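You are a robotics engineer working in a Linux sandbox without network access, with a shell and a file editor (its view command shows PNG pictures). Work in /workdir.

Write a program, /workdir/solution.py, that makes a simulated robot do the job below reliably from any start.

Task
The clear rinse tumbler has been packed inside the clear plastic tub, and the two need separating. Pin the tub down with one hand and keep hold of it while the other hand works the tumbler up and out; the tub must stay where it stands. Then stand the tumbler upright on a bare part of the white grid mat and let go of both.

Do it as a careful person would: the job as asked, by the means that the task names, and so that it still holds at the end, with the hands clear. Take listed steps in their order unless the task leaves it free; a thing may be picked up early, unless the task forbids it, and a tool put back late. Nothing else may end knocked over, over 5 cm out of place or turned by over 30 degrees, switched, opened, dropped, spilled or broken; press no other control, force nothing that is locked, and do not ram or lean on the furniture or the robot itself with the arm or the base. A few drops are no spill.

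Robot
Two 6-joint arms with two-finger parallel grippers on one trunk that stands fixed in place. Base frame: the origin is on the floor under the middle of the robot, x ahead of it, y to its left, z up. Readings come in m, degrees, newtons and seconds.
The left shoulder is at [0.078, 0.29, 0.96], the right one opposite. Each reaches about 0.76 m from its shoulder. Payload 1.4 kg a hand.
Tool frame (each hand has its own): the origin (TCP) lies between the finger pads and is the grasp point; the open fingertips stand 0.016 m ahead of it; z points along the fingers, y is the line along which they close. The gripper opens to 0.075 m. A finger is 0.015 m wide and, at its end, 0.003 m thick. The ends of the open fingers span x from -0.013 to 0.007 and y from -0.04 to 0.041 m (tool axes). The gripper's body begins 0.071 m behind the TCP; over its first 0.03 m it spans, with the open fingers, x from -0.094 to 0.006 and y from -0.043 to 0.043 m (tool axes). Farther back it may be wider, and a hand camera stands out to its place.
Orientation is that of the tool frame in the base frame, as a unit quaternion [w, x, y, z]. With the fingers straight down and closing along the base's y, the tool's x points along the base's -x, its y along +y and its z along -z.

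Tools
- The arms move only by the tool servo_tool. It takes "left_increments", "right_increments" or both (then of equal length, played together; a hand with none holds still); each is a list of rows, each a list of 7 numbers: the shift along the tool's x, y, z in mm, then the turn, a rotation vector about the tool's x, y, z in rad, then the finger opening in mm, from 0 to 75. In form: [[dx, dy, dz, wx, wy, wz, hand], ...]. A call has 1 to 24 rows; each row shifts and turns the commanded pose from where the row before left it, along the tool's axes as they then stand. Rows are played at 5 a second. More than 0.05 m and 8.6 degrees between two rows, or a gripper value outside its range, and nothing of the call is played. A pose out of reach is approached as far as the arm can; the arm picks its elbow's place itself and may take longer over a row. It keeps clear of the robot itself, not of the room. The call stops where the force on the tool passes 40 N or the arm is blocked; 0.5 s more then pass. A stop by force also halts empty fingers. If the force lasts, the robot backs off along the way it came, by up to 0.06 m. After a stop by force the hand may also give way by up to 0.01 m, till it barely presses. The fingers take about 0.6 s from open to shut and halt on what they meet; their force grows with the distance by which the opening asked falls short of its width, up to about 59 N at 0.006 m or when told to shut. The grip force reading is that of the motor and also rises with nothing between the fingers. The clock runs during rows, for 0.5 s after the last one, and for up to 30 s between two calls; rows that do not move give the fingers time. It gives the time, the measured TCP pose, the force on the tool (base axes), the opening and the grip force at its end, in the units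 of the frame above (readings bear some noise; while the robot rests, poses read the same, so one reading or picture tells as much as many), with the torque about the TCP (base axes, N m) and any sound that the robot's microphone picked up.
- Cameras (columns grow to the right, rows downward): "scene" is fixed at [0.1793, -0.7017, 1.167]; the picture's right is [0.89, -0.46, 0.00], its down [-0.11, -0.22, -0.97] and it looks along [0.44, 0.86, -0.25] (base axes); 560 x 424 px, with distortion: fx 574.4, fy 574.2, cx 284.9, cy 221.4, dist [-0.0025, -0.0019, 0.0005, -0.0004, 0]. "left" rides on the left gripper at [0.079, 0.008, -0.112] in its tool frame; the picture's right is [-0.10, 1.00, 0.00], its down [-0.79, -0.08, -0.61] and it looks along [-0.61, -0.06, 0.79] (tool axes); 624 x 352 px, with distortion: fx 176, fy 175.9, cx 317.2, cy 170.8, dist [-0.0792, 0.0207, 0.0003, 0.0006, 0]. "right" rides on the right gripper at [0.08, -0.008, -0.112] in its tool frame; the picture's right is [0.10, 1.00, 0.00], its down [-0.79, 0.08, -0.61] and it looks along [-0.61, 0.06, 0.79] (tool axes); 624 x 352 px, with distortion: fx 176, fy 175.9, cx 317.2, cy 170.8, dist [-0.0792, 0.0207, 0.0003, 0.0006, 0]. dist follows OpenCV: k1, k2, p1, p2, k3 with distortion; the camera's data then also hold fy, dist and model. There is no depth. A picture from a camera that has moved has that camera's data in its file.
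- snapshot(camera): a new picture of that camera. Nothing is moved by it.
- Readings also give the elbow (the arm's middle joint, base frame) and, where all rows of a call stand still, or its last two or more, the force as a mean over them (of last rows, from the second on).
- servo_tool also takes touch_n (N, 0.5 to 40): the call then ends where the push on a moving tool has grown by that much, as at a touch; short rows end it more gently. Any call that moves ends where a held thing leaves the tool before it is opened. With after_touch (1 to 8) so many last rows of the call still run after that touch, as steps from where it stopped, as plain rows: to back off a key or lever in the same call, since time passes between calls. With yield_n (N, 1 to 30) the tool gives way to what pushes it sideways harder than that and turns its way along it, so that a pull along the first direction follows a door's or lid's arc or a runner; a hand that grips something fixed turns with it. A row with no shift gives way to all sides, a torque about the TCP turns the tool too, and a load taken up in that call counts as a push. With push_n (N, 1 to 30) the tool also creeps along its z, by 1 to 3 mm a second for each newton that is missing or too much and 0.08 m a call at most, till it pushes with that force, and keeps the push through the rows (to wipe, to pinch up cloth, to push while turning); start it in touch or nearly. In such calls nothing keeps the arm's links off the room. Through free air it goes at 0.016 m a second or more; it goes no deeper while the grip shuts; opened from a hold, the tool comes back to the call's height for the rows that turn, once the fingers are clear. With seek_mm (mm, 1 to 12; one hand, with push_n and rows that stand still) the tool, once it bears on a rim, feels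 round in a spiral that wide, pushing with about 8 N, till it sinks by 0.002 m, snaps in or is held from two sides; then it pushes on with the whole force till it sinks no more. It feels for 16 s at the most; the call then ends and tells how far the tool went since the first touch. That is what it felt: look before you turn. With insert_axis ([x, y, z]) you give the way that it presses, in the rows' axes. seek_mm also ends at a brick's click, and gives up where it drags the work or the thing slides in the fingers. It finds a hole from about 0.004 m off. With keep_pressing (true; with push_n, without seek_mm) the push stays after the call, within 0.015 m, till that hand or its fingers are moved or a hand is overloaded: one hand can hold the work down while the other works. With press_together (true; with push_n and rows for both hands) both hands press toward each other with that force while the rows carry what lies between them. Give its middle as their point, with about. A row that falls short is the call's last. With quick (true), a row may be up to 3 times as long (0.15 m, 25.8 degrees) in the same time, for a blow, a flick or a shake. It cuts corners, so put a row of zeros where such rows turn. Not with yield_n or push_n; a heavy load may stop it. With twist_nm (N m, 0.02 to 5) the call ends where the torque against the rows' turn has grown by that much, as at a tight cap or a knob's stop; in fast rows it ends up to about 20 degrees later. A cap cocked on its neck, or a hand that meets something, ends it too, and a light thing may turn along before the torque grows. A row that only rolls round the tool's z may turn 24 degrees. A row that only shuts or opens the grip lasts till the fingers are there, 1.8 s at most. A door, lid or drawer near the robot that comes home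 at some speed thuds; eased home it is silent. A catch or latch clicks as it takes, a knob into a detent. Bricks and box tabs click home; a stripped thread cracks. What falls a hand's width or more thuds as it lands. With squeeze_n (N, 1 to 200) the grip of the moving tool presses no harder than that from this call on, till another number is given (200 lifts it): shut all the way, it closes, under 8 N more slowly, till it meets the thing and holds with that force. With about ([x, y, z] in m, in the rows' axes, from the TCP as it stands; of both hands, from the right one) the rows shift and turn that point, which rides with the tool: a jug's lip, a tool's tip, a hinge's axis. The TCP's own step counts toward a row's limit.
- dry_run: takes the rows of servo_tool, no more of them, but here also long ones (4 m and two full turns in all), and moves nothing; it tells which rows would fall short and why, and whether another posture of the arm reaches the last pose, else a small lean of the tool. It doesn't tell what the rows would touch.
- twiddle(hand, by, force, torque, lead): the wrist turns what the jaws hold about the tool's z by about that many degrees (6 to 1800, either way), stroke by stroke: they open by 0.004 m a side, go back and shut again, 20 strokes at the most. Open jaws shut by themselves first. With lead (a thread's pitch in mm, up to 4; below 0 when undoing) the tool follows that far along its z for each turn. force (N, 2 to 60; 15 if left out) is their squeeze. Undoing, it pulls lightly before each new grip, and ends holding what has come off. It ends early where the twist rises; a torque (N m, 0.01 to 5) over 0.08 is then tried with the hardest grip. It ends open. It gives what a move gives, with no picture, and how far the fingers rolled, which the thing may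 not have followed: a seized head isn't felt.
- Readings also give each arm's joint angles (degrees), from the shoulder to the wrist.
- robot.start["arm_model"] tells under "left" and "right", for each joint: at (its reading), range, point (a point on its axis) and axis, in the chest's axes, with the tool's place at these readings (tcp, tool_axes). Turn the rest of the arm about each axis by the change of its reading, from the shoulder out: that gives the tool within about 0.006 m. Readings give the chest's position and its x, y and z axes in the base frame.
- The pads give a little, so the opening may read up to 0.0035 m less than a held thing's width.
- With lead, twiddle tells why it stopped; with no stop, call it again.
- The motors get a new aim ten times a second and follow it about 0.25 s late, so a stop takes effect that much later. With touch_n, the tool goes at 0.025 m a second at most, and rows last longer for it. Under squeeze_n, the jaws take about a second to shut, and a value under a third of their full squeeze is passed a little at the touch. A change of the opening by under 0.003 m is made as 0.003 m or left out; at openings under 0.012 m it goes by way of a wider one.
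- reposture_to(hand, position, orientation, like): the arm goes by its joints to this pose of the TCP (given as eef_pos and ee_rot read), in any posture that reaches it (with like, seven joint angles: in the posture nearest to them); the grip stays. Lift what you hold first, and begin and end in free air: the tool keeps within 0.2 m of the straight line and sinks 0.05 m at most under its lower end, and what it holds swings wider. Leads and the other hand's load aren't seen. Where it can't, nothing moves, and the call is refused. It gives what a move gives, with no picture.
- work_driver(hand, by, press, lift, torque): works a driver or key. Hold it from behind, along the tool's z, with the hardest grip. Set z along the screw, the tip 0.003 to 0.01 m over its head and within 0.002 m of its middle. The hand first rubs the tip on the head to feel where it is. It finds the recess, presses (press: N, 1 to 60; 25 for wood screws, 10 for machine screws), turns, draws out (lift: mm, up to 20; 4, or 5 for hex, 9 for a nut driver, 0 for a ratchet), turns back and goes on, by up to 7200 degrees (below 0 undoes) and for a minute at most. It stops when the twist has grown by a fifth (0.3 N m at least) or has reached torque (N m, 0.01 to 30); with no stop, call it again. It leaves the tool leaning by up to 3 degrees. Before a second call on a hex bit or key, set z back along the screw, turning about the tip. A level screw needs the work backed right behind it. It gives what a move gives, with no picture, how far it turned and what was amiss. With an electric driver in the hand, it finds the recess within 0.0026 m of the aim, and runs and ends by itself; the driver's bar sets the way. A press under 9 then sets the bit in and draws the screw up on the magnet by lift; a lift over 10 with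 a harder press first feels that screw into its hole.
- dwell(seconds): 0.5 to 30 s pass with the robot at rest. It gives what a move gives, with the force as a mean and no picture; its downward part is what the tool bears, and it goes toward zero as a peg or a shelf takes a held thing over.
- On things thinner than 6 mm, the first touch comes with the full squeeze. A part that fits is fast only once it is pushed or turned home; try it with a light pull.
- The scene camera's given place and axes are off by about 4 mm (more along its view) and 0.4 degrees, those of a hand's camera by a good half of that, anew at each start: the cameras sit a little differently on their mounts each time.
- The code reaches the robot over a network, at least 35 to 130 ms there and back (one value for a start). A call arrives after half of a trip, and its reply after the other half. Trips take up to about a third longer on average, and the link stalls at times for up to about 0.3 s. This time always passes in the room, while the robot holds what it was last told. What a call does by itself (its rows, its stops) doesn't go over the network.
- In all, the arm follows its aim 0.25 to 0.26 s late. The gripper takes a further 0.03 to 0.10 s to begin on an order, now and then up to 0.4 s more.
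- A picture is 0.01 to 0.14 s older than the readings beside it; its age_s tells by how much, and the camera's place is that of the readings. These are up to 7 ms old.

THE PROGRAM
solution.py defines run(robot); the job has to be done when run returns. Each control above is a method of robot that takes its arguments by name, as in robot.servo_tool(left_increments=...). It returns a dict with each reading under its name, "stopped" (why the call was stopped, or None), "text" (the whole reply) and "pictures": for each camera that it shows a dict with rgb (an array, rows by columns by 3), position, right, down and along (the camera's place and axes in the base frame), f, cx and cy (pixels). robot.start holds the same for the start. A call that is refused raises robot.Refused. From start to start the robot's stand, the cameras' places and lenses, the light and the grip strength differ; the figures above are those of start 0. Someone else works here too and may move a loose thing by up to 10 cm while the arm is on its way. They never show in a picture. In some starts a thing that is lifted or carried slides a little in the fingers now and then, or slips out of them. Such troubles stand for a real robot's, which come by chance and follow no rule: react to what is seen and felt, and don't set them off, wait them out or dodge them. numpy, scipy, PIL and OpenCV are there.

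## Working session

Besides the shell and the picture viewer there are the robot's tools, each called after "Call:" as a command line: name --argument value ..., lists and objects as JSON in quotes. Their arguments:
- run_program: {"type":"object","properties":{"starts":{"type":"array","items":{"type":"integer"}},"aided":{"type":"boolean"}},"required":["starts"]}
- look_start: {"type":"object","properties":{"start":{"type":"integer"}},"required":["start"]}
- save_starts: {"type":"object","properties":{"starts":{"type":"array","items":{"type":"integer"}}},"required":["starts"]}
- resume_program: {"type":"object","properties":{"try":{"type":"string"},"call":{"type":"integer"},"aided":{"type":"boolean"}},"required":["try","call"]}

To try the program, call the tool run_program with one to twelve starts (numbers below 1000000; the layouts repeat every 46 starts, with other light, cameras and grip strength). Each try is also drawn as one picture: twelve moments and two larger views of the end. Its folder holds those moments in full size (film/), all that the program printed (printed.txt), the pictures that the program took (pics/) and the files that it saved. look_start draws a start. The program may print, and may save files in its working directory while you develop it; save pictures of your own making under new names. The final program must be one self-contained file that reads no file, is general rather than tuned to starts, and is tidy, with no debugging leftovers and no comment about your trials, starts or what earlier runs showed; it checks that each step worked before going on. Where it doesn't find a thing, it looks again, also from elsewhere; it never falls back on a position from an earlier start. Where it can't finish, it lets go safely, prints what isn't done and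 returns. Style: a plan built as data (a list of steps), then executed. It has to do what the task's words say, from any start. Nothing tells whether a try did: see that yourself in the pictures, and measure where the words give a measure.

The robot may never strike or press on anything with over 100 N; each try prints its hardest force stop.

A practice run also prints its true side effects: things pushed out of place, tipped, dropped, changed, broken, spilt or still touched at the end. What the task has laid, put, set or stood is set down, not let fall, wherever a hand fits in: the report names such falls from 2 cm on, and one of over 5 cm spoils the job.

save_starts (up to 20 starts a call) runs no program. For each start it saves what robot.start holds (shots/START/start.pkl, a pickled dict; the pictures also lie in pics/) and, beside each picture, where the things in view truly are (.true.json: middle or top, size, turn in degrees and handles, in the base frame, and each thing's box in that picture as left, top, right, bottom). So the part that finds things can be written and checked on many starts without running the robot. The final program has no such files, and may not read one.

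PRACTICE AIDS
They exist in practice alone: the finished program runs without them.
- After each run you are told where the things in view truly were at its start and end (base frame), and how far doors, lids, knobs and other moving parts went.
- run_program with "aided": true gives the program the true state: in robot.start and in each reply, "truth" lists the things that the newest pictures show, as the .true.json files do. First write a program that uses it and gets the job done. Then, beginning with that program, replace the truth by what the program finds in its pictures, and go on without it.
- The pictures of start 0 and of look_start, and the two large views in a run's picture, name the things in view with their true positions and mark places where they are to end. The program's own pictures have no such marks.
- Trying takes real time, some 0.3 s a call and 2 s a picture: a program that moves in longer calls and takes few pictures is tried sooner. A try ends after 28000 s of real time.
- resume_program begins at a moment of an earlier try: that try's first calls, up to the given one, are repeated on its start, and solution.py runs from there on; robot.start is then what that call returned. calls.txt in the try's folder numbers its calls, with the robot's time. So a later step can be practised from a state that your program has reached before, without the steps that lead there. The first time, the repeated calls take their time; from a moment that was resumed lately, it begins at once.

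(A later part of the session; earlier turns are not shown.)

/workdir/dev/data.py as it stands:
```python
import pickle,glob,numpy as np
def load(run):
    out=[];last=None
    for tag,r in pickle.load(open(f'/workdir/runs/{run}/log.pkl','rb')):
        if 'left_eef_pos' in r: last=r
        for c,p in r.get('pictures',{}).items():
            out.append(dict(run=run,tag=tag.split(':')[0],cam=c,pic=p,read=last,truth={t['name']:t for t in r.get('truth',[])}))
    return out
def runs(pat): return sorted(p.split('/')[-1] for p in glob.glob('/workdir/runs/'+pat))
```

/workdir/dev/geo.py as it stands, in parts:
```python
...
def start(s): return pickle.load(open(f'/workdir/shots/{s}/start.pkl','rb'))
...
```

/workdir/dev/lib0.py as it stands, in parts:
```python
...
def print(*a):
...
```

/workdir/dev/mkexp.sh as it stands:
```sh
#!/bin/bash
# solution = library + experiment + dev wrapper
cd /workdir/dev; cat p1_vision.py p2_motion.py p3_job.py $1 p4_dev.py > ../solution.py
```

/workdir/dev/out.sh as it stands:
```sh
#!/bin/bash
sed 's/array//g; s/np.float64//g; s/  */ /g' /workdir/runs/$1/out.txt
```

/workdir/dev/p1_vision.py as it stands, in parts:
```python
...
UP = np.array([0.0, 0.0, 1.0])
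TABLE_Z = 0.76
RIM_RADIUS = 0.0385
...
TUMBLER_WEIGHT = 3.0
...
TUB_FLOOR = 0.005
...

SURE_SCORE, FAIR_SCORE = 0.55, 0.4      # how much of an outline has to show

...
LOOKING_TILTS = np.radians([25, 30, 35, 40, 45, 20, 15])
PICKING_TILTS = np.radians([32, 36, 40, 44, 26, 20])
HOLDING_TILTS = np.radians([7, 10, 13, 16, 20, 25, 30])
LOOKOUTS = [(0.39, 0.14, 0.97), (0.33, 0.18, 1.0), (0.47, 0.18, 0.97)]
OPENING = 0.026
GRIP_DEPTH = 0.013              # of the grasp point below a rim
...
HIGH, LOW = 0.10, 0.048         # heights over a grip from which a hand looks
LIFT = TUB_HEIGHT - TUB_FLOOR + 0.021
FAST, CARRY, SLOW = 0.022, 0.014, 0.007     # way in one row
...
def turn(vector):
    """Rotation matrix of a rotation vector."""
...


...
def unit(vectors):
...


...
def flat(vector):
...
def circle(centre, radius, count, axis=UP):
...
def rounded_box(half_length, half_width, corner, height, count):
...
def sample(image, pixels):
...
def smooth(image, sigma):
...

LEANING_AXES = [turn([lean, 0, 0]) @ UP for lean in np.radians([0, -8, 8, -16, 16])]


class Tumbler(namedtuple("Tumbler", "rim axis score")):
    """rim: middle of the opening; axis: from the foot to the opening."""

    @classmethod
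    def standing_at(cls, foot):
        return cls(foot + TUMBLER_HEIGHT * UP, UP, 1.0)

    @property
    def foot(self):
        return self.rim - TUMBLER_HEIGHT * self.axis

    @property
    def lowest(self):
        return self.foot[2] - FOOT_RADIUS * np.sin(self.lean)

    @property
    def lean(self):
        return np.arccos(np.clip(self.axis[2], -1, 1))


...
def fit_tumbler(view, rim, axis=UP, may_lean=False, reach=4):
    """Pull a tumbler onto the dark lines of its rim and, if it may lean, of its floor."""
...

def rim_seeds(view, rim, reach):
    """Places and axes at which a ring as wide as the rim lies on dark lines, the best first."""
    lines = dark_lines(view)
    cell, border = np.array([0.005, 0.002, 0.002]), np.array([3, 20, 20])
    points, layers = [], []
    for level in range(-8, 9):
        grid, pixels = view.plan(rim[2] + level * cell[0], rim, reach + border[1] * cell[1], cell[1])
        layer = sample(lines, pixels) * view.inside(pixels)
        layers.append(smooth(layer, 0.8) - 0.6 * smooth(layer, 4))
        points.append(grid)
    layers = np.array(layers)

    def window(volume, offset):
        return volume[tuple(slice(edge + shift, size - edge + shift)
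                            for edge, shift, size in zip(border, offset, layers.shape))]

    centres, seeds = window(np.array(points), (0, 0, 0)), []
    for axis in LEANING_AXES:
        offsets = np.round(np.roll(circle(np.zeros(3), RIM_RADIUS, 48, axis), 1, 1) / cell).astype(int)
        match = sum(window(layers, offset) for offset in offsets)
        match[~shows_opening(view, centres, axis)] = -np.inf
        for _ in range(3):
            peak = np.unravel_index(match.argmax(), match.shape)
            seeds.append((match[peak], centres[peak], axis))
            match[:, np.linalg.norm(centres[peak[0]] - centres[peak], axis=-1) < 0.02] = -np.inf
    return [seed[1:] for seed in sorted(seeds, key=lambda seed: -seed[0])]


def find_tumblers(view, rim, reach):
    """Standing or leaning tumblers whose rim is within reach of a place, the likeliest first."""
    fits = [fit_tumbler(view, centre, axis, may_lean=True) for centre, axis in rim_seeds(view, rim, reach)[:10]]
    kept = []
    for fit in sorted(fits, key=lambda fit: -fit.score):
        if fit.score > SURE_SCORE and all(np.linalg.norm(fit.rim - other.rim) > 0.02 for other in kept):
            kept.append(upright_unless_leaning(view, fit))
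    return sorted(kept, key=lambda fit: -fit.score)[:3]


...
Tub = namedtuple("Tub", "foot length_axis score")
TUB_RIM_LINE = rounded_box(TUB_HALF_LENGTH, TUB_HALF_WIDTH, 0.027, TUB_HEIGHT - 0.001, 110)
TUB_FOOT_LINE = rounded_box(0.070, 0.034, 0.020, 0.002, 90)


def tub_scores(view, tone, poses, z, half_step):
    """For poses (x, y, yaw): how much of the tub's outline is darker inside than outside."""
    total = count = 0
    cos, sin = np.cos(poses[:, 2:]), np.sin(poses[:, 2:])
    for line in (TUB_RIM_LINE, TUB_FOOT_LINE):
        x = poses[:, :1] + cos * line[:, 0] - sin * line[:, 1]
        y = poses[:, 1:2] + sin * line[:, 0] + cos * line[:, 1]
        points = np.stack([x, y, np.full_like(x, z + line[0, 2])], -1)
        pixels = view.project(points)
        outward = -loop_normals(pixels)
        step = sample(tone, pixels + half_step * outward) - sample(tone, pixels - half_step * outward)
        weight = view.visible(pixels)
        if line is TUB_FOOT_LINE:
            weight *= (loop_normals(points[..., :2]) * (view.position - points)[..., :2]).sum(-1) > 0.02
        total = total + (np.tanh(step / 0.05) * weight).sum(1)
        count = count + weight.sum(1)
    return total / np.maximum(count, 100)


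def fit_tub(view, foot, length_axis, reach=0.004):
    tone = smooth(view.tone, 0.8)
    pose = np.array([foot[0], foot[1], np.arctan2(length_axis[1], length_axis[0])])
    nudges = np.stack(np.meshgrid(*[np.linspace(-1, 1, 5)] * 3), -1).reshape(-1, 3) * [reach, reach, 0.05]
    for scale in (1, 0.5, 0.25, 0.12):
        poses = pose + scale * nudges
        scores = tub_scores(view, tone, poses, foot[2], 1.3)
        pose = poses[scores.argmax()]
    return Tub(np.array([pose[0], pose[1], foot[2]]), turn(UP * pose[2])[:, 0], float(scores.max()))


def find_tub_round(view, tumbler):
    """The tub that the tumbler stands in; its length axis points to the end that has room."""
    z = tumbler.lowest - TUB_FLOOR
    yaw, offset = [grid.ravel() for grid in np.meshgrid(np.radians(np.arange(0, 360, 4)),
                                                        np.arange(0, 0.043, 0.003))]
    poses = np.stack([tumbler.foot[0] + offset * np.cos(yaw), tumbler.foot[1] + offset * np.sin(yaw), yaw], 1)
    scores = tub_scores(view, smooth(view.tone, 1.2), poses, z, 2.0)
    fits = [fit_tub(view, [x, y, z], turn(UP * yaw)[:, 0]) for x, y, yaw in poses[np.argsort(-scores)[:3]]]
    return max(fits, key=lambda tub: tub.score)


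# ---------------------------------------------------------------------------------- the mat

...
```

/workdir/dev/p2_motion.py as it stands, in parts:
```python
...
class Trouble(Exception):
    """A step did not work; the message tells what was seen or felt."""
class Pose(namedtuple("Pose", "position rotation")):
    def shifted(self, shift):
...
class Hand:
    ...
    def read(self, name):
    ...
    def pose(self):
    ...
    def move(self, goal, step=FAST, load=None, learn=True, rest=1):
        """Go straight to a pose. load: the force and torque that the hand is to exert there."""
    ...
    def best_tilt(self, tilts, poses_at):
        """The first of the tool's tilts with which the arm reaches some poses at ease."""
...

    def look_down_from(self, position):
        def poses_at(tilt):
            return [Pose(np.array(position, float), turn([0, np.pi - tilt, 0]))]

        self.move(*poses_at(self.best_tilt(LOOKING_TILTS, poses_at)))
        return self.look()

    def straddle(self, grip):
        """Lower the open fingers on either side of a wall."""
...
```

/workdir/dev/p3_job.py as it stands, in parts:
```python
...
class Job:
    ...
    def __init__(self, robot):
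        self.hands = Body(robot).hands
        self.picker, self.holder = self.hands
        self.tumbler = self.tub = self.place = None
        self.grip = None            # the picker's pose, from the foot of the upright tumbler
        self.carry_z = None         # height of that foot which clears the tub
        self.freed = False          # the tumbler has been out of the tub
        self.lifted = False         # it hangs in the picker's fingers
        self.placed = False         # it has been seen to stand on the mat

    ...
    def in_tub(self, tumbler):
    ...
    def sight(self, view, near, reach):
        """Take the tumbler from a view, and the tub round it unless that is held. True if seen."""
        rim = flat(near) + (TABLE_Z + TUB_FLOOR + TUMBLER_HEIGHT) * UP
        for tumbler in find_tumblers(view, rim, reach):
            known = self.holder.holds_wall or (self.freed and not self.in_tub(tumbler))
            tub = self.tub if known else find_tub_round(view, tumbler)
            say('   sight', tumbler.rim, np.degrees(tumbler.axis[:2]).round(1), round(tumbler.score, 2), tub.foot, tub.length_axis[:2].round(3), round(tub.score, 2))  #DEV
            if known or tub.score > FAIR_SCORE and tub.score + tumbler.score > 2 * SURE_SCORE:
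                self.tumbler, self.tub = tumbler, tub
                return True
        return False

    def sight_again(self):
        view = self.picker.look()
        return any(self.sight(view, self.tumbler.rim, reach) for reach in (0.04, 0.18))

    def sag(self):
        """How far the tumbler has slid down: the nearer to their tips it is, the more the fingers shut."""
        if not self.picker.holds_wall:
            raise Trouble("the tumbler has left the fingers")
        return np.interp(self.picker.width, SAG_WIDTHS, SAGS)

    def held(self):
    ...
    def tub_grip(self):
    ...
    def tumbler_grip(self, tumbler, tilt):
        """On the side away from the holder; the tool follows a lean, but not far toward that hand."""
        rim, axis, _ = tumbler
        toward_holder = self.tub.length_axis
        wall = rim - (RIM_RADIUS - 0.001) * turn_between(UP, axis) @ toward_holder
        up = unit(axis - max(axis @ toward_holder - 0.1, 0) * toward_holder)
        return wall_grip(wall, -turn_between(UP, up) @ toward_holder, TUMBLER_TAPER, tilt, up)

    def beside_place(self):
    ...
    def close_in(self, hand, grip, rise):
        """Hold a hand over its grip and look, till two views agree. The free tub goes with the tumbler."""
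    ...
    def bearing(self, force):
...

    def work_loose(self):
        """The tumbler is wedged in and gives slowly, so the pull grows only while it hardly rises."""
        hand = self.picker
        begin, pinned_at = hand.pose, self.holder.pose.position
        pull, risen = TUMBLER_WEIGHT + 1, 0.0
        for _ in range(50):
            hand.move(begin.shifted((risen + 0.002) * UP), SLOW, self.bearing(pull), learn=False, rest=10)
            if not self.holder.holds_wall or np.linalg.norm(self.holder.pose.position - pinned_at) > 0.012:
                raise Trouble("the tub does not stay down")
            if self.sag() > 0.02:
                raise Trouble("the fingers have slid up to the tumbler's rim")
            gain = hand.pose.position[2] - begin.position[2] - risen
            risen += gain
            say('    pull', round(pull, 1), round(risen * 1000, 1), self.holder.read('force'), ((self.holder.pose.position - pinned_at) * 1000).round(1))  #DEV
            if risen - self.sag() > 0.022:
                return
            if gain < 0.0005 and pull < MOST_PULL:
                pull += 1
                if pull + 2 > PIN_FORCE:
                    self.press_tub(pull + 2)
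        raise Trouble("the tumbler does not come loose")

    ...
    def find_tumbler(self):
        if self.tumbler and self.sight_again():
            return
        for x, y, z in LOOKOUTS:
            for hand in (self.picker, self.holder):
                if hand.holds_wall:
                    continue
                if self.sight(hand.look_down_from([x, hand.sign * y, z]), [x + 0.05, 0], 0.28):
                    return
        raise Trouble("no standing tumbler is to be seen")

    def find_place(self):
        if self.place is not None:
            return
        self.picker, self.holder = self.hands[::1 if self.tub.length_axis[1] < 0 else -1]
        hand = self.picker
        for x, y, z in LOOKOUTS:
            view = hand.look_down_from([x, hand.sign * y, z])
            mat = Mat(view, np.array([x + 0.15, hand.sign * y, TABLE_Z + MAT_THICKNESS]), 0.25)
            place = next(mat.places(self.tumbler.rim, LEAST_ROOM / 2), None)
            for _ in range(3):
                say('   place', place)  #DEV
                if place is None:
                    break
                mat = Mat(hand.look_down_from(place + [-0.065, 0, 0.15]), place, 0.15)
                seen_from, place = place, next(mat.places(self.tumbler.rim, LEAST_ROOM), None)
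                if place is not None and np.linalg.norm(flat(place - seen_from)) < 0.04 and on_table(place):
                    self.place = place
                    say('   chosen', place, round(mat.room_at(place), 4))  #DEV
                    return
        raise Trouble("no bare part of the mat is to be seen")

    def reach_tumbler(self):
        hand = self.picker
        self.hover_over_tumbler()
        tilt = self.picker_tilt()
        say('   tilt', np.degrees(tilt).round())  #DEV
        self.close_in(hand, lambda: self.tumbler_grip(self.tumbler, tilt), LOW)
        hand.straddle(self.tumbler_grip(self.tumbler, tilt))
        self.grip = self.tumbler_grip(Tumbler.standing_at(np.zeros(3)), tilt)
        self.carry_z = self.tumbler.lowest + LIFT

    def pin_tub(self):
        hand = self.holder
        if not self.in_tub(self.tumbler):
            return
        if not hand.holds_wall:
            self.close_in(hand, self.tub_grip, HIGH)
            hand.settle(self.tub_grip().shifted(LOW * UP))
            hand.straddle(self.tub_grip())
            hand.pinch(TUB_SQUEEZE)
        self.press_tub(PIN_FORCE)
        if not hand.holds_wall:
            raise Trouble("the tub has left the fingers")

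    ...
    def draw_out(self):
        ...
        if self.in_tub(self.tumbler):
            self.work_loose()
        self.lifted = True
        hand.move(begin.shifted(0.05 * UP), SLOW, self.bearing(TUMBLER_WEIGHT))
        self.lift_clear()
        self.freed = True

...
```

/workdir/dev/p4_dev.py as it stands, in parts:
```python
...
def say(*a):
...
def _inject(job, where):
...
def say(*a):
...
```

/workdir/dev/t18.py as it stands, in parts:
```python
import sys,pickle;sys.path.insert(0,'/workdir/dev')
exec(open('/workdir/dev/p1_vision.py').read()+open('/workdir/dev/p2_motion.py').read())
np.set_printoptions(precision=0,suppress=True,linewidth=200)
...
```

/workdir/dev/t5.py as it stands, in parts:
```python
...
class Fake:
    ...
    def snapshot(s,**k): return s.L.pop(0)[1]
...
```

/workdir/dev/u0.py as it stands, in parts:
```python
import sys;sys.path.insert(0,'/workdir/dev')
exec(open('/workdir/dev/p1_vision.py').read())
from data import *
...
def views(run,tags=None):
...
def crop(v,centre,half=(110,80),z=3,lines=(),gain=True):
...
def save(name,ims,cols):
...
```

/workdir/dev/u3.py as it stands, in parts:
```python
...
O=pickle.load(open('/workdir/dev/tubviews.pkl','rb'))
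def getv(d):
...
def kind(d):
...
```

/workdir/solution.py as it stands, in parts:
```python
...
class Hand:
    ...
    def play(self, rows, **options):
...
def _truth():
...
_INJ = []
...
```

```bash
cd /workdir; for r in 031_start140 031_start141 032_start150 032_start152; do dev/out.sh $r | grep -E "sight|close|r pinch|r move|look right" | head -14 | tail -12| cut -c1-190; echo; done
```

```text
 sight [0.4446 0.0373 0.8678] [-0. 0.] 0.8 [0.4453 0.0113 0.7708] [ 0.022 -1. ] 0.75
 close [0.444 0.0372 0.8644] [-0. 0.] 0.93 [-0.6 -0.2 -3.4]
 #14 19.8 r move [ 0.4377 -0.0646 0.9159] e[ 0.5 -0.7 0.5] [-0. 0.2 0.2] F[-5.6, -3.5, -1.5] w0.026 g0.1 bru[0.445, 0.045, 0.811] y90.0 t0 box[0.445, 0.02, 0.79] y90.0 t0
 look right skew [-0.2 0.5 0.5]
 close [0.4456 0.0458 0.8521] [-0. 0.] 0.81 [ 1.6 8.7 -12.3]
 #16 21.4 r move [ 0.4401 -0.0538 0.9041] e[1.3 1.4 0.9] [-0. -0.4 0.1] F[-0.7, -0.6, 1.6] w0.026 g0.0 bru[0.445, 0.045, 0.811] y90.0 t0 box[0.445, 0.02, 0.79] y90.0 t0
 look right skew [-0.5 -0.2 0.4]
 close [0.4467 0.046 0.8522] [-0. 0.] 0.82 [1.1 0.2 0. ]
 #18 23.5 r move [ 0.4376 -0.0549 0.8492] e[-2.3 0.1 -2. ] [ 0. 0.1 -0.2] F[-3.5, -1.4, 0.0] w0.026 g0.0 bru[0.445, 0.045, 0.811] y90.0 t0 box[0.445, 0.02, 0.79] y90.0 t0
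 #19 24.5 r move [ 0.4394 -0.0547 0.8517] e[-0.5 0.3 0.5] [-0. 0.2 0.1] F[-5.1, -2.1, -0.1] w0.026 g0.1 bru[0.445, 0.045, 0.811] y90.0 t0 box[0.445, 0.02, 0.79] y90.0 t0
 #20 26.5 r move [ 0.4415 -0.0552 0.8156] e[ 1.6 -0.2 0.4] [ 0.1 -0. -0.2] F[-0.8, 0.3, 2.0] w0.026 g0.1 bru[0.445, 0.045, 0.811] y90.0 t0 box[0.445, 0.02, 0.79] y90.0 t0
 #21 27.7 r move [ 0.4395 -0.0555 0.8024] e[-0.4 -0.5 -0.8] [-0.3 0.2 -0.1] F[-1.9, -1.5, 0.7] w0.026 g0.1 bru[0.445, 0.045, 0.811] y90.0 t0 box[0.445, 0.02, 0.79] y90.0 t0

 sight [ 0.4418 -0.0614 0.8588] [-0. 0.] 0.9 [ 0.4412 -0.0856 0.7618] [ 0.024 -1. ] 0.76
 close [ 0.4408 -0.062 0.8581] [-0. 0.] 0.98 [-1. -0.7 -0.7]
 #14 19.6 r move [ 0.433 -0.1613 0.9094] e[0.1 0.1 0.2] [0.3 0.2 0.1] F[-3.4, -1.9, -1.4] w0.0262 g0.0 bru[0.445, -0.055, 0.811] y90.0 t0 box[0.445, -0.08, 0.79] y90.0 t0
 look right skew [-1.5 0.8 -1.6]
 close [ 0.4451 -0.0503 0.853 ] [-0. -0.] 0.83 [ 4.3 11.7 -5.1]
 #16 21.1 r move [ 0.439 -0.1495 0.9028] e[ 1.8 0.2 -1.3] [ 0.1 -0.2 0.1] F[1.3, -0.1, 1.1] w0.0262 g0.1 bru[0.445, -0.055, 0.811] y90.0 t0 box[0.445, -0.08, 0.79] y90.0 t0
 look right skew [-1.5 0.4 -1.7]
 close [ 0.4454 -0.0493 0.8538] [-0. -0.] 0.83 [0.3 1.1 0.8]
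 #18 23.2 r move [ 0.4361 -0.1488 0.8522] e[-1.4 -0.2 -0.7] [-0. 0.3 -0.1] F[0.8, -0.1, 1.5] w0.0262 g0.1 bru[0.445, -0.055, 0.811] y90.0 t0 box[0.445, -0.08, 0.79] y90.0 t0
 #19 25.2 r move [ 0.4388 -0.1495 0.8196] e[ 1.3 -0.9 2.7] [-0.1 -0.4 0.1] F[1.4, 0.9, 2.1] w0.0262 g0.0 bru[0.445, -0.055, 0.811] y90.0 t0 box[0.445, -0.08, 0.79] y90.0 t0
 #20 26.5 r move [ 0.4376 -0.1491 0.8056] e[ 0.1 -0.5 0.7] [-0.2 0.2 0.1] F[-0.5, -0.2, 1.2] w0.0262 g0.0 bru[0.445, -0.055, 0.811] y90.0 t0 box[0.445, -0.08, 0.79] y90.0 t0
 #21 28.1 r pinch [ 0.4379 -0.1487 0.8056] F[-0.1, -0.4, 1.2] w0.0065 g47.8 bru[0.444, -0.051, 0.812] y90.0 t0 box[0.445, -0.076, 0.79] y90.0 t0

 sight [0.443 0.0492 0.854 ] [-0. 0.] 0.87 [0.4426 0.0247 0.757 ] [ 0.016 -1. ] 0.79
 close [0.4418 0.0487 0.8532] [-0. -0.] 0.79 [-1.2 -0.5 -0.8]
 #14 20.6 r move [ 0.4322 -0.0505 0.9054] e[-1.2 0.3 1.2] [0.1 0.2 0.3] F[-8.7, -5.3, -1.7] w0.0262 g0.1 bru[0.445, 0.045, 0.811] y90.0 t0 box[0.445, 0.02, 0.79] y90.0 t0
 look right skew [ 1.4 -1.3 -1.2]
 close [0.4461 0.0376 0.8563] [-0. -0.] 0.81 [ 4.3 -11.1 3.1]
 #16 22.3 r move [ 0.4374 -0.0607 0.9068] e[-0.3 1.2 -0.5] [ 0.1 0.2 -0.1] F[-5.0, -3.3, -2.0] w0.0262 g0.0 bru[0.445, 0.045, 0.812] y90.0 t0 box[0.445, 0.02, 0.79] y90.0 t0
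 look right skew [ 1.3 -1.4 -1.5]
 close [0.4479 0.0358 0.8572] [-0. -0.] 0.8 [ 1.8 -1.8 0.9]
 #18 24.5 r move [ 0.4408 -0.0626 0.8563] e[1.3 1.1 0. ] [ 0.1 -0.4 -0.2] F[-0.8, 1.0, 1.8] w0.0262 g0.1 bru[0.445, 0.046, 0.813] y90.0 t1 box[0.445, 0.02, 0.79] y90.0 t0
 #19 26.5 r move [ 0.4386 -0.0647 0.8202] e[-0.9 -1. -0.1] [0. 0.1 0.1] F[-2.0, -1.3, 1.5] w0.0262 g0.0 bru[0.445, 0.046, 0.814] y90.0 t1 box[0.445, 0.02, 0.79] y90.0 t0
 #20 27.8 r move [ 0.4387 -0.0645 0.8077] e[-0.8 -0.8 -0.6] [-0.3 -0. 0.2] F[-0.1, -0.5, 2.2] w0.0262 g0.0 bru[0.445, 0.046, 0.815] y90.0 t1 box[0.445, 0.02, 0.79] y90.0 t0
 #21 29.4 r pinch [ 0.4397 -0.0624 0.8067] F[-3.4, -2.3, 1.4] w0.0059 g47.1 bru[0.443, 0.047, 0.815] y91.0 t11 box[0.444, 0.015, 0.79] y91.0 t0

 sight [ 0.4461 -0.0121 0.8668] [-0. -0.] 0.9 [ 0.4458 -0.0361 0.7698] [ 0.025 -1. ] 0.78
 close [ 0.4459 -0.0138 0.8658] [-0. 0.] 1.0 [-0.2 -1.7 -1. ]
 #14 19.1 r move [ 0.4377 -0.1124 0.9153] e[-0.6 0.4 -1.5] [-0. 0. 0.] F[-1.8, 0.6, -1.1] w0.0263 g0.0 bru[0.445, -0.005, 0.811] y90.0 t0 box[0.445, -0.03, 0.79] y90.0 t0
 look right skew [-0.1 3.5 -2.1]
 close [0.4472 0.0005 0.8561] [-0. -0.] 0.86 [ 1.3 14.2 -9.6]
 #16 20.8 r move [ 0.4397 -0.0993 0.9017] e[ 0.1 -0.7 -5.5] [-0.2 0.7 -0.1] F[4.5, 0.8, -0.4] w0.0263 g0.0 bru[0.445, -0.005, 0.811] y90.0 t0 box[0.445, -0.03, 0.79] y90.0 t0
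 look right skew [-0.2 3.8 -2. ]
 close [0.4473 0.0016 0.8582] [-0. -0.] 0.83 [0.1 1.1 2. ]
 #18 22.8 r move [ 0.4414 -0.0966 0.8642] e[1.8 0.9 7. ] [ 0.2 -0.7 0.1] F[0.0, -0.6, 2.2] w0.0263 g0.0 bru[0.445, -0.005, 0.811] y90.0 t0 box[0.445, -0.03, 0.79] y90.0 t0
 #19 23.8 r move [ 0.4391 -0.0977 0.8548] e[-0.5 -0.2 -2.4] [-0.1 0.3 -0.2] F[-0.6, -0.9, 0.7] w0.0263 g0.1 bru[0.445, -0.005, 0.811] y90.0 t0 box[0.445, -0.03, 0.79] y90.0 t0
 #20 25.6 r move [ 0.4397 -0.0982 0.8232] e[ 0.1 -0.7 2. ] [ 0.2 -0.2 0.1] F[-1.6, -1.2, 1.4] w0.0263 g0.0 bru[0.445, -0.005, 0.811] y90.0 t0 box[0.445, -0.03, 0.79] y90.0 t0
 #21 26.8 r move [ 0.4402 -0.0973 0.8117] e[0.6 0.2 2.5] [ 0.1 -0.2 0.3] F[0.1, 0.6, 1.6] w0.0263 g0.0 bru[0.445, -0.005, 0.811] y90.0 t0 box[0.445, -0.03, 0.79] y90.0 t0
```

```bash
cd /workdir; cp dev/p[1-4]_*.py dev/bak/; python - <<'EOF'
import re
p='/workdir/dev/p1_vision.py';s=open(p).read()
old=s[s.index("def find_tub_round"):s.index("# ---------------------------------------------------------------------------------- the mat")]
new='''def tub_evidence(view, tumbler):
    """A score for each way in which the tub may stand, with the tumbler wedged between its long walls."""
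    feet = tumbler.foot + TUB_OFFSETS[:, None] * TUB_AXES
    poses = np.column_stack([feet[:, :2], TUB_HEADINGS])
    return tub_scores(view, smooth(view.tone, 0.8), poses, tumbler.lowest - TUB_FLOOR)


def likeliest_tub(tumbler, evidence):
    """The tub that fits several views best; its length axis points to the end that has room."""
    scores = np.mean(evidence, 0)
    weights = np.maximum(scores - scores.max() + 0.05, 0) * (TUB_AXES @ TUB_AXES[scores.argmax()] > 0.985)
    axis, offset = unit(weights @ TUB_AXES), np.average(TUB_OFFSETS, weights=weights)
    return Tub(flat(tumbler.foot) + offset * axis + (tumbler.lowest - TUB_FLOOR) * UP, axis, float(scores.max()))


'''
s=s.replace(old,new)
s=s.replace('''TUB_FOOT_LINE = rounded_box(0.070, 0.034, 0.020, 0.002, 90)
''','''TUB_FOOT_LINE = rounded_box(0.070, 0.034, 0.020, 0.002, 90)
TUB_HEADINGS, TUB_OFFSETS = np.mgrid[0:2 * np.pi:np.radians(2), 0:0.043:0.002].reshape(2, -1)
TUB_AXES = np.column_stack([np.cos(TUB_HEADINGS), np.sin(TUB_HEADINGS), 0 * TUB_HEADINGS])
''')
s=s.replace("def tub_scores(view, tone, poses, z, half_step):","def tub_scores(view, tone, poses, z):")
s=s.replace("pixels + half_step * outward) - sample(tone, pixels - half_step * outward)","pixels + 1.3 * outward) - sample(tone, pixels - 1.3 * outward)")
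s=s.replace("tub_scores(view, tone, poses, foot[2], 1.3)","tub_scores(view, tone, poses, foot[2])")
s=s.replace('''LEANING_AXES = [turn([lean, 0, 0]) @ UP for lean in np.radians([0, -8, 8, -16, 16])]
''','''LEANS = np.radians([(x, y, 0) for x in range(-48, 49, 12) for y in range(-48, 49, 12) if np.hypot(x, y) < 52])
FALLEN_AXES = [turn(lean) @ UP for lean in LEANS]
STANDING_AXES = [turn([lean, 0, 0]) @ UP for lean in np.radians([0, -8, 8, -16, 16])]
''')
s=s.replace("def rim_seeds(view, rim, reach):","def rim_seeds(view, rim, reach, axes):")
s=s.replace("np.array([3, 20, 20])","np.array([6, 20, 20])").replace("range(-8, 9)","range(-11, 12)").replace("for axis in LEANING_AXES:","for axis in axes:")
s=s.replace('''def find_tumblers(view, rim, reach):
    """Standing or leaning tumblers whose rim is within reach of a place, the likeliest first."""
    fits = [fit_tumbler(view, centre, axis, may_lean=True) for centre, axis in rim_seeds(view, rim, reach)[:10]]
''','''def find_tumblers(view, rim, reach, axes):
    """Tumblers with about one of these axes whose rim is within reach of a place, the likeliest first."""
    seeds = rim_seeds(view, rim, reach, axes)[:10 + len(axes) // 4]
    fits = [fit_tumbler(view, centre, axis, may_lean=True) for centre, axis in seeds]
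''')
open(p,'w').write(s)
EOF
cat > dev/u7.py <<'EOF'
exec(open('/workdir/dev/u0.py').read())
import time
ims=[]
for run,first,n in (('032_start153',11,4),('032_start150',11,4)):
    for d in [d for d in views(run) if d['i']>=first][:n]:
        v=d['view'];T=d['truth'].get('brush glass');t0=time.time()
        f=find_tumblers(v,np.array([.47,0,.857]),.18,FALLEN_AXES)
        print(run,d['i'],d['tag'],T and (T['centre'],T['tilt']),round(time.time()-t0,1),[(t.rim-.046*t.axis,np.degrees(np.arcsin(t.axis[:2])).round(),round(t.score,2)) for t in f])
        c=np.array([.48,-.02,.83]) if '153' in run else np.array([.45,.04,.84])
        ims.append(crop(v,c,half=(80,70),z=2,lines=[(circle(t.rim,RIM_RADIUS,24,t.axis),(255,0,0)) for t in f]))
save('a.png',ims,4)
EOF
OMP_NUM_THREADS=1 python dev/u7.py
```

```text
032_start153 11 find the tumbler ([0.484, -0.015, 0.822], 22) 2.1 []
032_start153 12 find the tumbler ([0.484, -0.015, 0.822], 22) 1.9 []
032_start153 13 find the tumbler ([0.484, -0.015, 0.822], 23) 1.9 []
032_start153 14 find the tumbler ([0.484, -0.016, 0.822], 23) 2.0 []
032_start150 11 find the tumbler ([0.452, 0.044, 0.842], 41) 1.9 []
032_start150 12 find the tumbler ([0.452, 0.044, 0.842], 41) 1.9 []
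032_start150 13 find the tumbler ([0.452, 0.044, 0.842], 41) 1.9 []
032_start150 14 find the tumbler ([0.452, 0.044, 0.842], 41) 1.9 []
```

View /workdir/view/a.png

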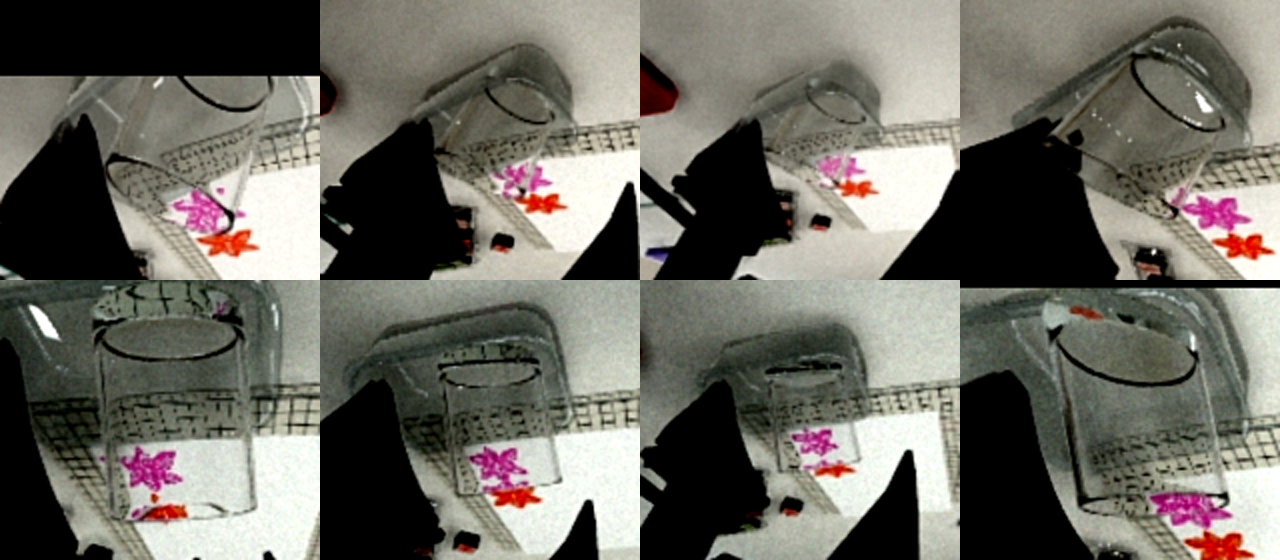

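```bash
cd /workdir; cat > dev/u8.py <<'EOF'
exec(open('/workdir/dev/u3.py').read().split("def work")[0])
def work(o):
    out=[]
    for d in o:
        v=getv(d);t=Tumbler(*d['t'])
        f=find_tumblers(v,np.r_[t.rim[:2]+[.05,.05],.857],.18,FALLEN_AXES)
        true=[x for x in f if np.linalg.norm(x.rim-t.rim)<.008]
        false=[x for x in f if np.linalg.norm(x.rim-t.rim)>=.008]
        out.append((d['run'],kind(d),round(t.score,2),[(round(x.score,2),round(np.degrees(x.lean))) for x in true],[(round(x.score,2),round(np.degrees(x.lean)),((x.rim-t.rim)*1000).round().tolist()) for x in false]))
    return out
if __name__=='__main__':
    with mp.Pool(2) as p: R=sum(p.map(work,O[-32::2]),[])
    print(len(R))
    for r in R:
        if not r[3] or r[4] or r[3][0][1]>5: print(r)
EOF
time OMP_NUM_THREADS=1 python dev/u8.py
```

```text
95
('026_start133', 'mat', 0.56, [], [])
('027_start131', 'lookout', 1.03, [(1.03, 0)], [(0.55, 9, [30.0, -33.0, -37.0])])
('027_start134', 'lookout', 1.06, [(1.07, 0)], [(0.56, 7, [24.0, -28.0, -31.0])])
('028_start132', 'mat', 0.53, [], [])
('028_start132', 'low', 1.0, [(1.01, 0)], [(0.56, 8, [18.0, -1.0, -10.0])])
real	1m46.923s
user	3m23.115s
sys	0m2.135s
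```

```bash
cd /workdir; python - <<'EOF'
p='/workdir/dev/p1_vision.py';s=open(p).read()
a=s.index("LEANS = ");b=s.index("class Tumbler(")
s=s[:a]+'''LEANING_AXES = [turn(np.radians([x, y, 0])) @ UP
                for x in range(-48, 49, 12) for y in range(-48, 49, 12) if np.hypot(x, y) < 52]


'''+s[b:]
s=s.replace("def rim_seeds(view, rim, reach, axes):","def rim_seeds(view, rim, reach):").replace("for axis in axes:","for axis in LEANING_AXES:")
a=s.index("def find_tumblers");b=s.index("    kept = []")
s=s[:a]+'''def find_tumblers(view, rim, reach):
    """Standing or leaning tumblers whose rim is within reach of a place, the likeliest first."""
    fits = [fit_tumbler(view, centre, axis, may_lean=True) for centre, axis in rim_seeds(view, rim, reach)[:24]]
'''+s[b:]
s=s.replace("SURE_SCORE, FAIR_SCORE = 0.55, 0.4 ","SURE_SCORE, FAIR_SCORE = 0.55, 0.35")
s=s.replace("HOLDING_TILTS =","PEERING_TILTS = np.radians([5, 10, 15, 20, 25, 30, 35])\nHOLDING_TILTS =")
open(p,'w').write(s)

p='/workdir/dev/p2_motion.py';s=open(p).read()
s=s.replace("def look_down_from(self, position):","def look_down_from(self, position, tilts=LOOKING_TILTS):").replace("self.best_tilt(LOOKING_TILTS, poses_at)","self.best_tilt(tilts, poses_at)")
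open(p,'w').write(s)

p='/workdir/dev/p3_job.py';s=open(p).read()
def rep(a,b):
    global s
    assert s.count(a)==1,(a,s.count(a)); s=s.replace(a,b)
rep('''        self.grip = None            # the picker's pose, from the foot of the upright tumbler
        self.carry_z = None         # height of that foot which clears the tub
''','''        self.evidence = []          # of how the tub stands, from each view of it
        self.seat = None            # where the tumbler's foot stood in the tub
        self.grip = None            # the picker's pose, from the foot of the upright tumbler
''')
a=s.index("        for tumbler in find_tumblers(view, rim, reach):");b=s.index("    def sight_again")
s=s[:a]+'''        for tumbler in find_tumblers(view, rim, reach):
            say('   sight', tumbler.rim, np.degrees(tumbler.axis[:2]).round(1), round(tumbler.score, 2))  #DEV
            if not self.holder.holds_wall and (not self.freed or self.in_tub(tumbler)):
                unmoved = self.tumbler and np.linalg.norm(tumbler.rim - self.tumbler.rim) < 0.025
                evidence = (self.evidence if unmoved else []) + [tub_evidence(view, tumbler)]
                tub = likeliest_tub(tumbler, evidence)
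                say('   tubfit', tub.foot, tub.length_axis[:2].round(3), round(tub.score, 2))  #DEV
                if tub.score < FAIR_SCORE or tub.score + tumbler.score < 2 * SURE_SCORE:
                    continue
                self.tub, self.evidence = tub, evidence
            self.tumbler = tumbler
            return True
        return False

'''+s[b:]
rep('''    def sag(self):''','''    def lookouts(self):
        """Hands with places and tilts to look from. A leaning tumbler shows its rim only from straight above."""
        if self.grip:
            beside = flat(self.tumbler.rim) - 0.05 * self.tub.length_axis
            for ahead in (0.04, -0.02):
                yield self.picker, beside + [ahead, 0, TABLE_Z + 0.21], PEERING_TILTS
        for x, y, z in LOOKOUTS:
            for hand in (self.picker, self.holder):
                if not hand.holds_wall:
                    yield hand, [x, hand.sign * y, z], LOOKING_TILTS

    def sag(self):''')
rep('''    # Poses

''','''    # Poses

    @property
    def carry_z(self):
        """The height at which the tumbler's foot clears the tub."""
        return self.seat[2] + LIFT

''')
rep('''        up = unit(axis - max(axis @ toward_holder - 0.1, 0) * toward_holder)
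        return''','''        up = unit(axis - max(axis @ toward_holder - 0.1, 0) * toward_holder)
        wall += GRIP_DEPTH * (up - axis)
        return''')
rep('''    def work_loose(self):
        """The tumbler is wedged in and gives slowly, so the pull grows only while it hardly rises."""
        hand = self.picker
        begin, pinned_at = hand.pose, self.holder.pose.position
''','''    def work_loose(self, begin):
        """The tumbler is wedged in and gives slowly, so the pull grows only while it hardly rises."""
        hand, pinned_at = self.picker, self.holder.pose.position
''')
a=s.index("        for x, y, z in LOOKOUTS:\n            for hand in (self.picker, self.holder):\n                if hand.holds_wall:");b=s.index("    def find_place")
s=s[:a]+'''        for hand, position, tilts in self.lookouts():
            with suppress(Trouble):
                if self.sight(hand.look_down_from(position, tilts), [position[0] + 0.05, 0], 0.28):
                    return
        raise Trouble("no standing tumbler is to be seen")

'''+s[b:]
rep('''        self.close_in(hand, lambda: self.tumbler_grip(self.tumbler, tilt), LOW)
''','''        hand.opening = OPENING + 0.03 * self.tumbler.lean
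        self.close_in(hand, lambda: self.tumbler_grip(self.tumbler, tilt), LOW if self.tumbler.lean < 0.2 else HIGH)
''')
rep('''        self.carry_z = self.tumbler.lowest + LIFT
''','''        if self.in_tub(self.tumbler) and not self.holder.holds_wall:
            self.seat = flat(self.tumbler.foot) + self.tumbler.lowest * UP
''')
rep('''            hand.straddle(self.tub_grip())
''','''            self.evidence = []
            hand.straddle(self.tub_grip())
''')
rep('''            self.work_loose()
        self.lifted = True
        hand.move(begin.shifted(0.05 * UP), SLOW, self.bearing(TUMBLER_WEIGHT))
''','''            # Over its seat the tumbler rises clear of the holder.
            astray = max((self.held().foot - self.seat) @ self.tub.length_axis, 0)
            begin = begin.shifted(-astray * self.tub.length_axis)
            self.work_loose(begin)
        self.lifted = True
        _inject(self, 'loose')  #DEV
        hand.move(begin.shifted(0.05 * UP), SLOW, self.bearing(TUMBLER_WEIGHT))
        _inject(self, 'half')  #DEV
''')
open(p,'w').write(s)
EOF
cat > dev/u8.py <<'EOF'
exec(open('/workdir/dev/u3.py').read().split("def work")[0])
def work(o):
    out=[];ev=[]
    for d in o[:1]+[d for d in o if kind(d)=='high'][:1]:
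        v=getv(d);t=Tumbler(*d['t'])
        f=find_tumblers(v,np.r_[.44,0,.857],.28) if not ev else find_tumblers(v,np.r_[t.rim[:2],.857],.04)
        if not f: out.append((d['run'],'none'));continue
        ev.append(tub_evidence(v,f[0]));tub=likeliest_tub(f[0],ev);a=tub.length_axis
        out.append((d['run'],len(ev),np.linalg.norm(f[0].rim-t.rim)*1000,np.degrees(f[0].lean),f[0].score,np.degrees(np.arctan2(a[0],-a[1])),(tub.foot-f[0].foot)@a*1000,tub.score,f[1].score if len(f)>1 else 0))
    return out
if __name__=='__main__':
    with mp.Pool(2) as p: R=sum(p.map(work,O),[])
    print([r for r in R if r[1]=='none'])
    for n in (1,2):
        X=np.array([r[2:] for r in R if r[1]==n]);print(n,len(X));print(np.percentile(X,[0,5,50,95,100],axis=0))
EOF
time OMP_NUM_THREADS=1 python dev/u8.py
```

```text
[]
1 56
[[ 0.007  0.     0.685 -2.944 22.46   0.455  0.   ]
 [ 0.017  0.001  0.708 -2.593 22.7    0.463  0.   ]
 [ 0.069  0.001  0.934 -0.686 23.918  0.694  0.   ]
 [ 0.242  0.003  1.077  1.627 24.76   0.735  1.063]
 [ 0.415  0.006  1.101  4.    26.119  0.747  1.096]]
2 56
[[ 0.009  0.002  0.75  -1.488 23.375  0.412  0.   ]
 [ 0.014  0.003  0.822 -1.07  23.439  0.494  0.   ]
 [ 0.043  0.005  0.92  -0.    24.     0.69   0.   ]
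 [ 0.149  0.007  1.057  1.017 24.843  0.735  0.   ]
 [ 0.213  0.007  1.104  1.416 25.549  0.758  0.558]]
real	2m41.825s
user	4m48.944s
sys	0m7.240s
```

```bash
cd /workdir; cat > dev/e10.py <<'EOF'

_job_run = run
def run(robot):
    import os, re
    n = int(re.search(r'start(\d+)', os.getcwd()).group(1))
    where = ['over tub', 'loose', 'half'][n % 3]
    def drop(job):
        h = job.picker
        say('INJECT', where, _truth())
        h.play([[0] * 6 + [9]] * 2)
        h.play([[0] * 7] * 3, squeeze_n=50)
        h.body.robot.snapshot(camera='scene')
        say('INJECT w', h.width, _truth())
        raise Trouble('injected')
    _INJ.append((where, drop))
    _job_run(robot)
EOF
dev/mkexp.sh e10.py; python -m py_compile solution.py; rm -rf __pycache__
cat > dev/after.sh <<'EOF'
#!/bin/bash
# condensed log from the first trouble on
for d in /workdir/runs/$1*; do echo "== $(basename $d)"; /workdir/dev/out.sh $(basename $d) | sed -n '/INJECT\|TROUBLE/,$p' | grep -E "INJECT|TROUBLE|sight|close|tilt|pinch|stands|gap|Error|tub \[" | sed -E 's/F\[[^]]*\]//' | cut -c1-170 | head -${2:-30}; done
EOF
chmod +x dev/after.sh
```

```text
(no output)
```

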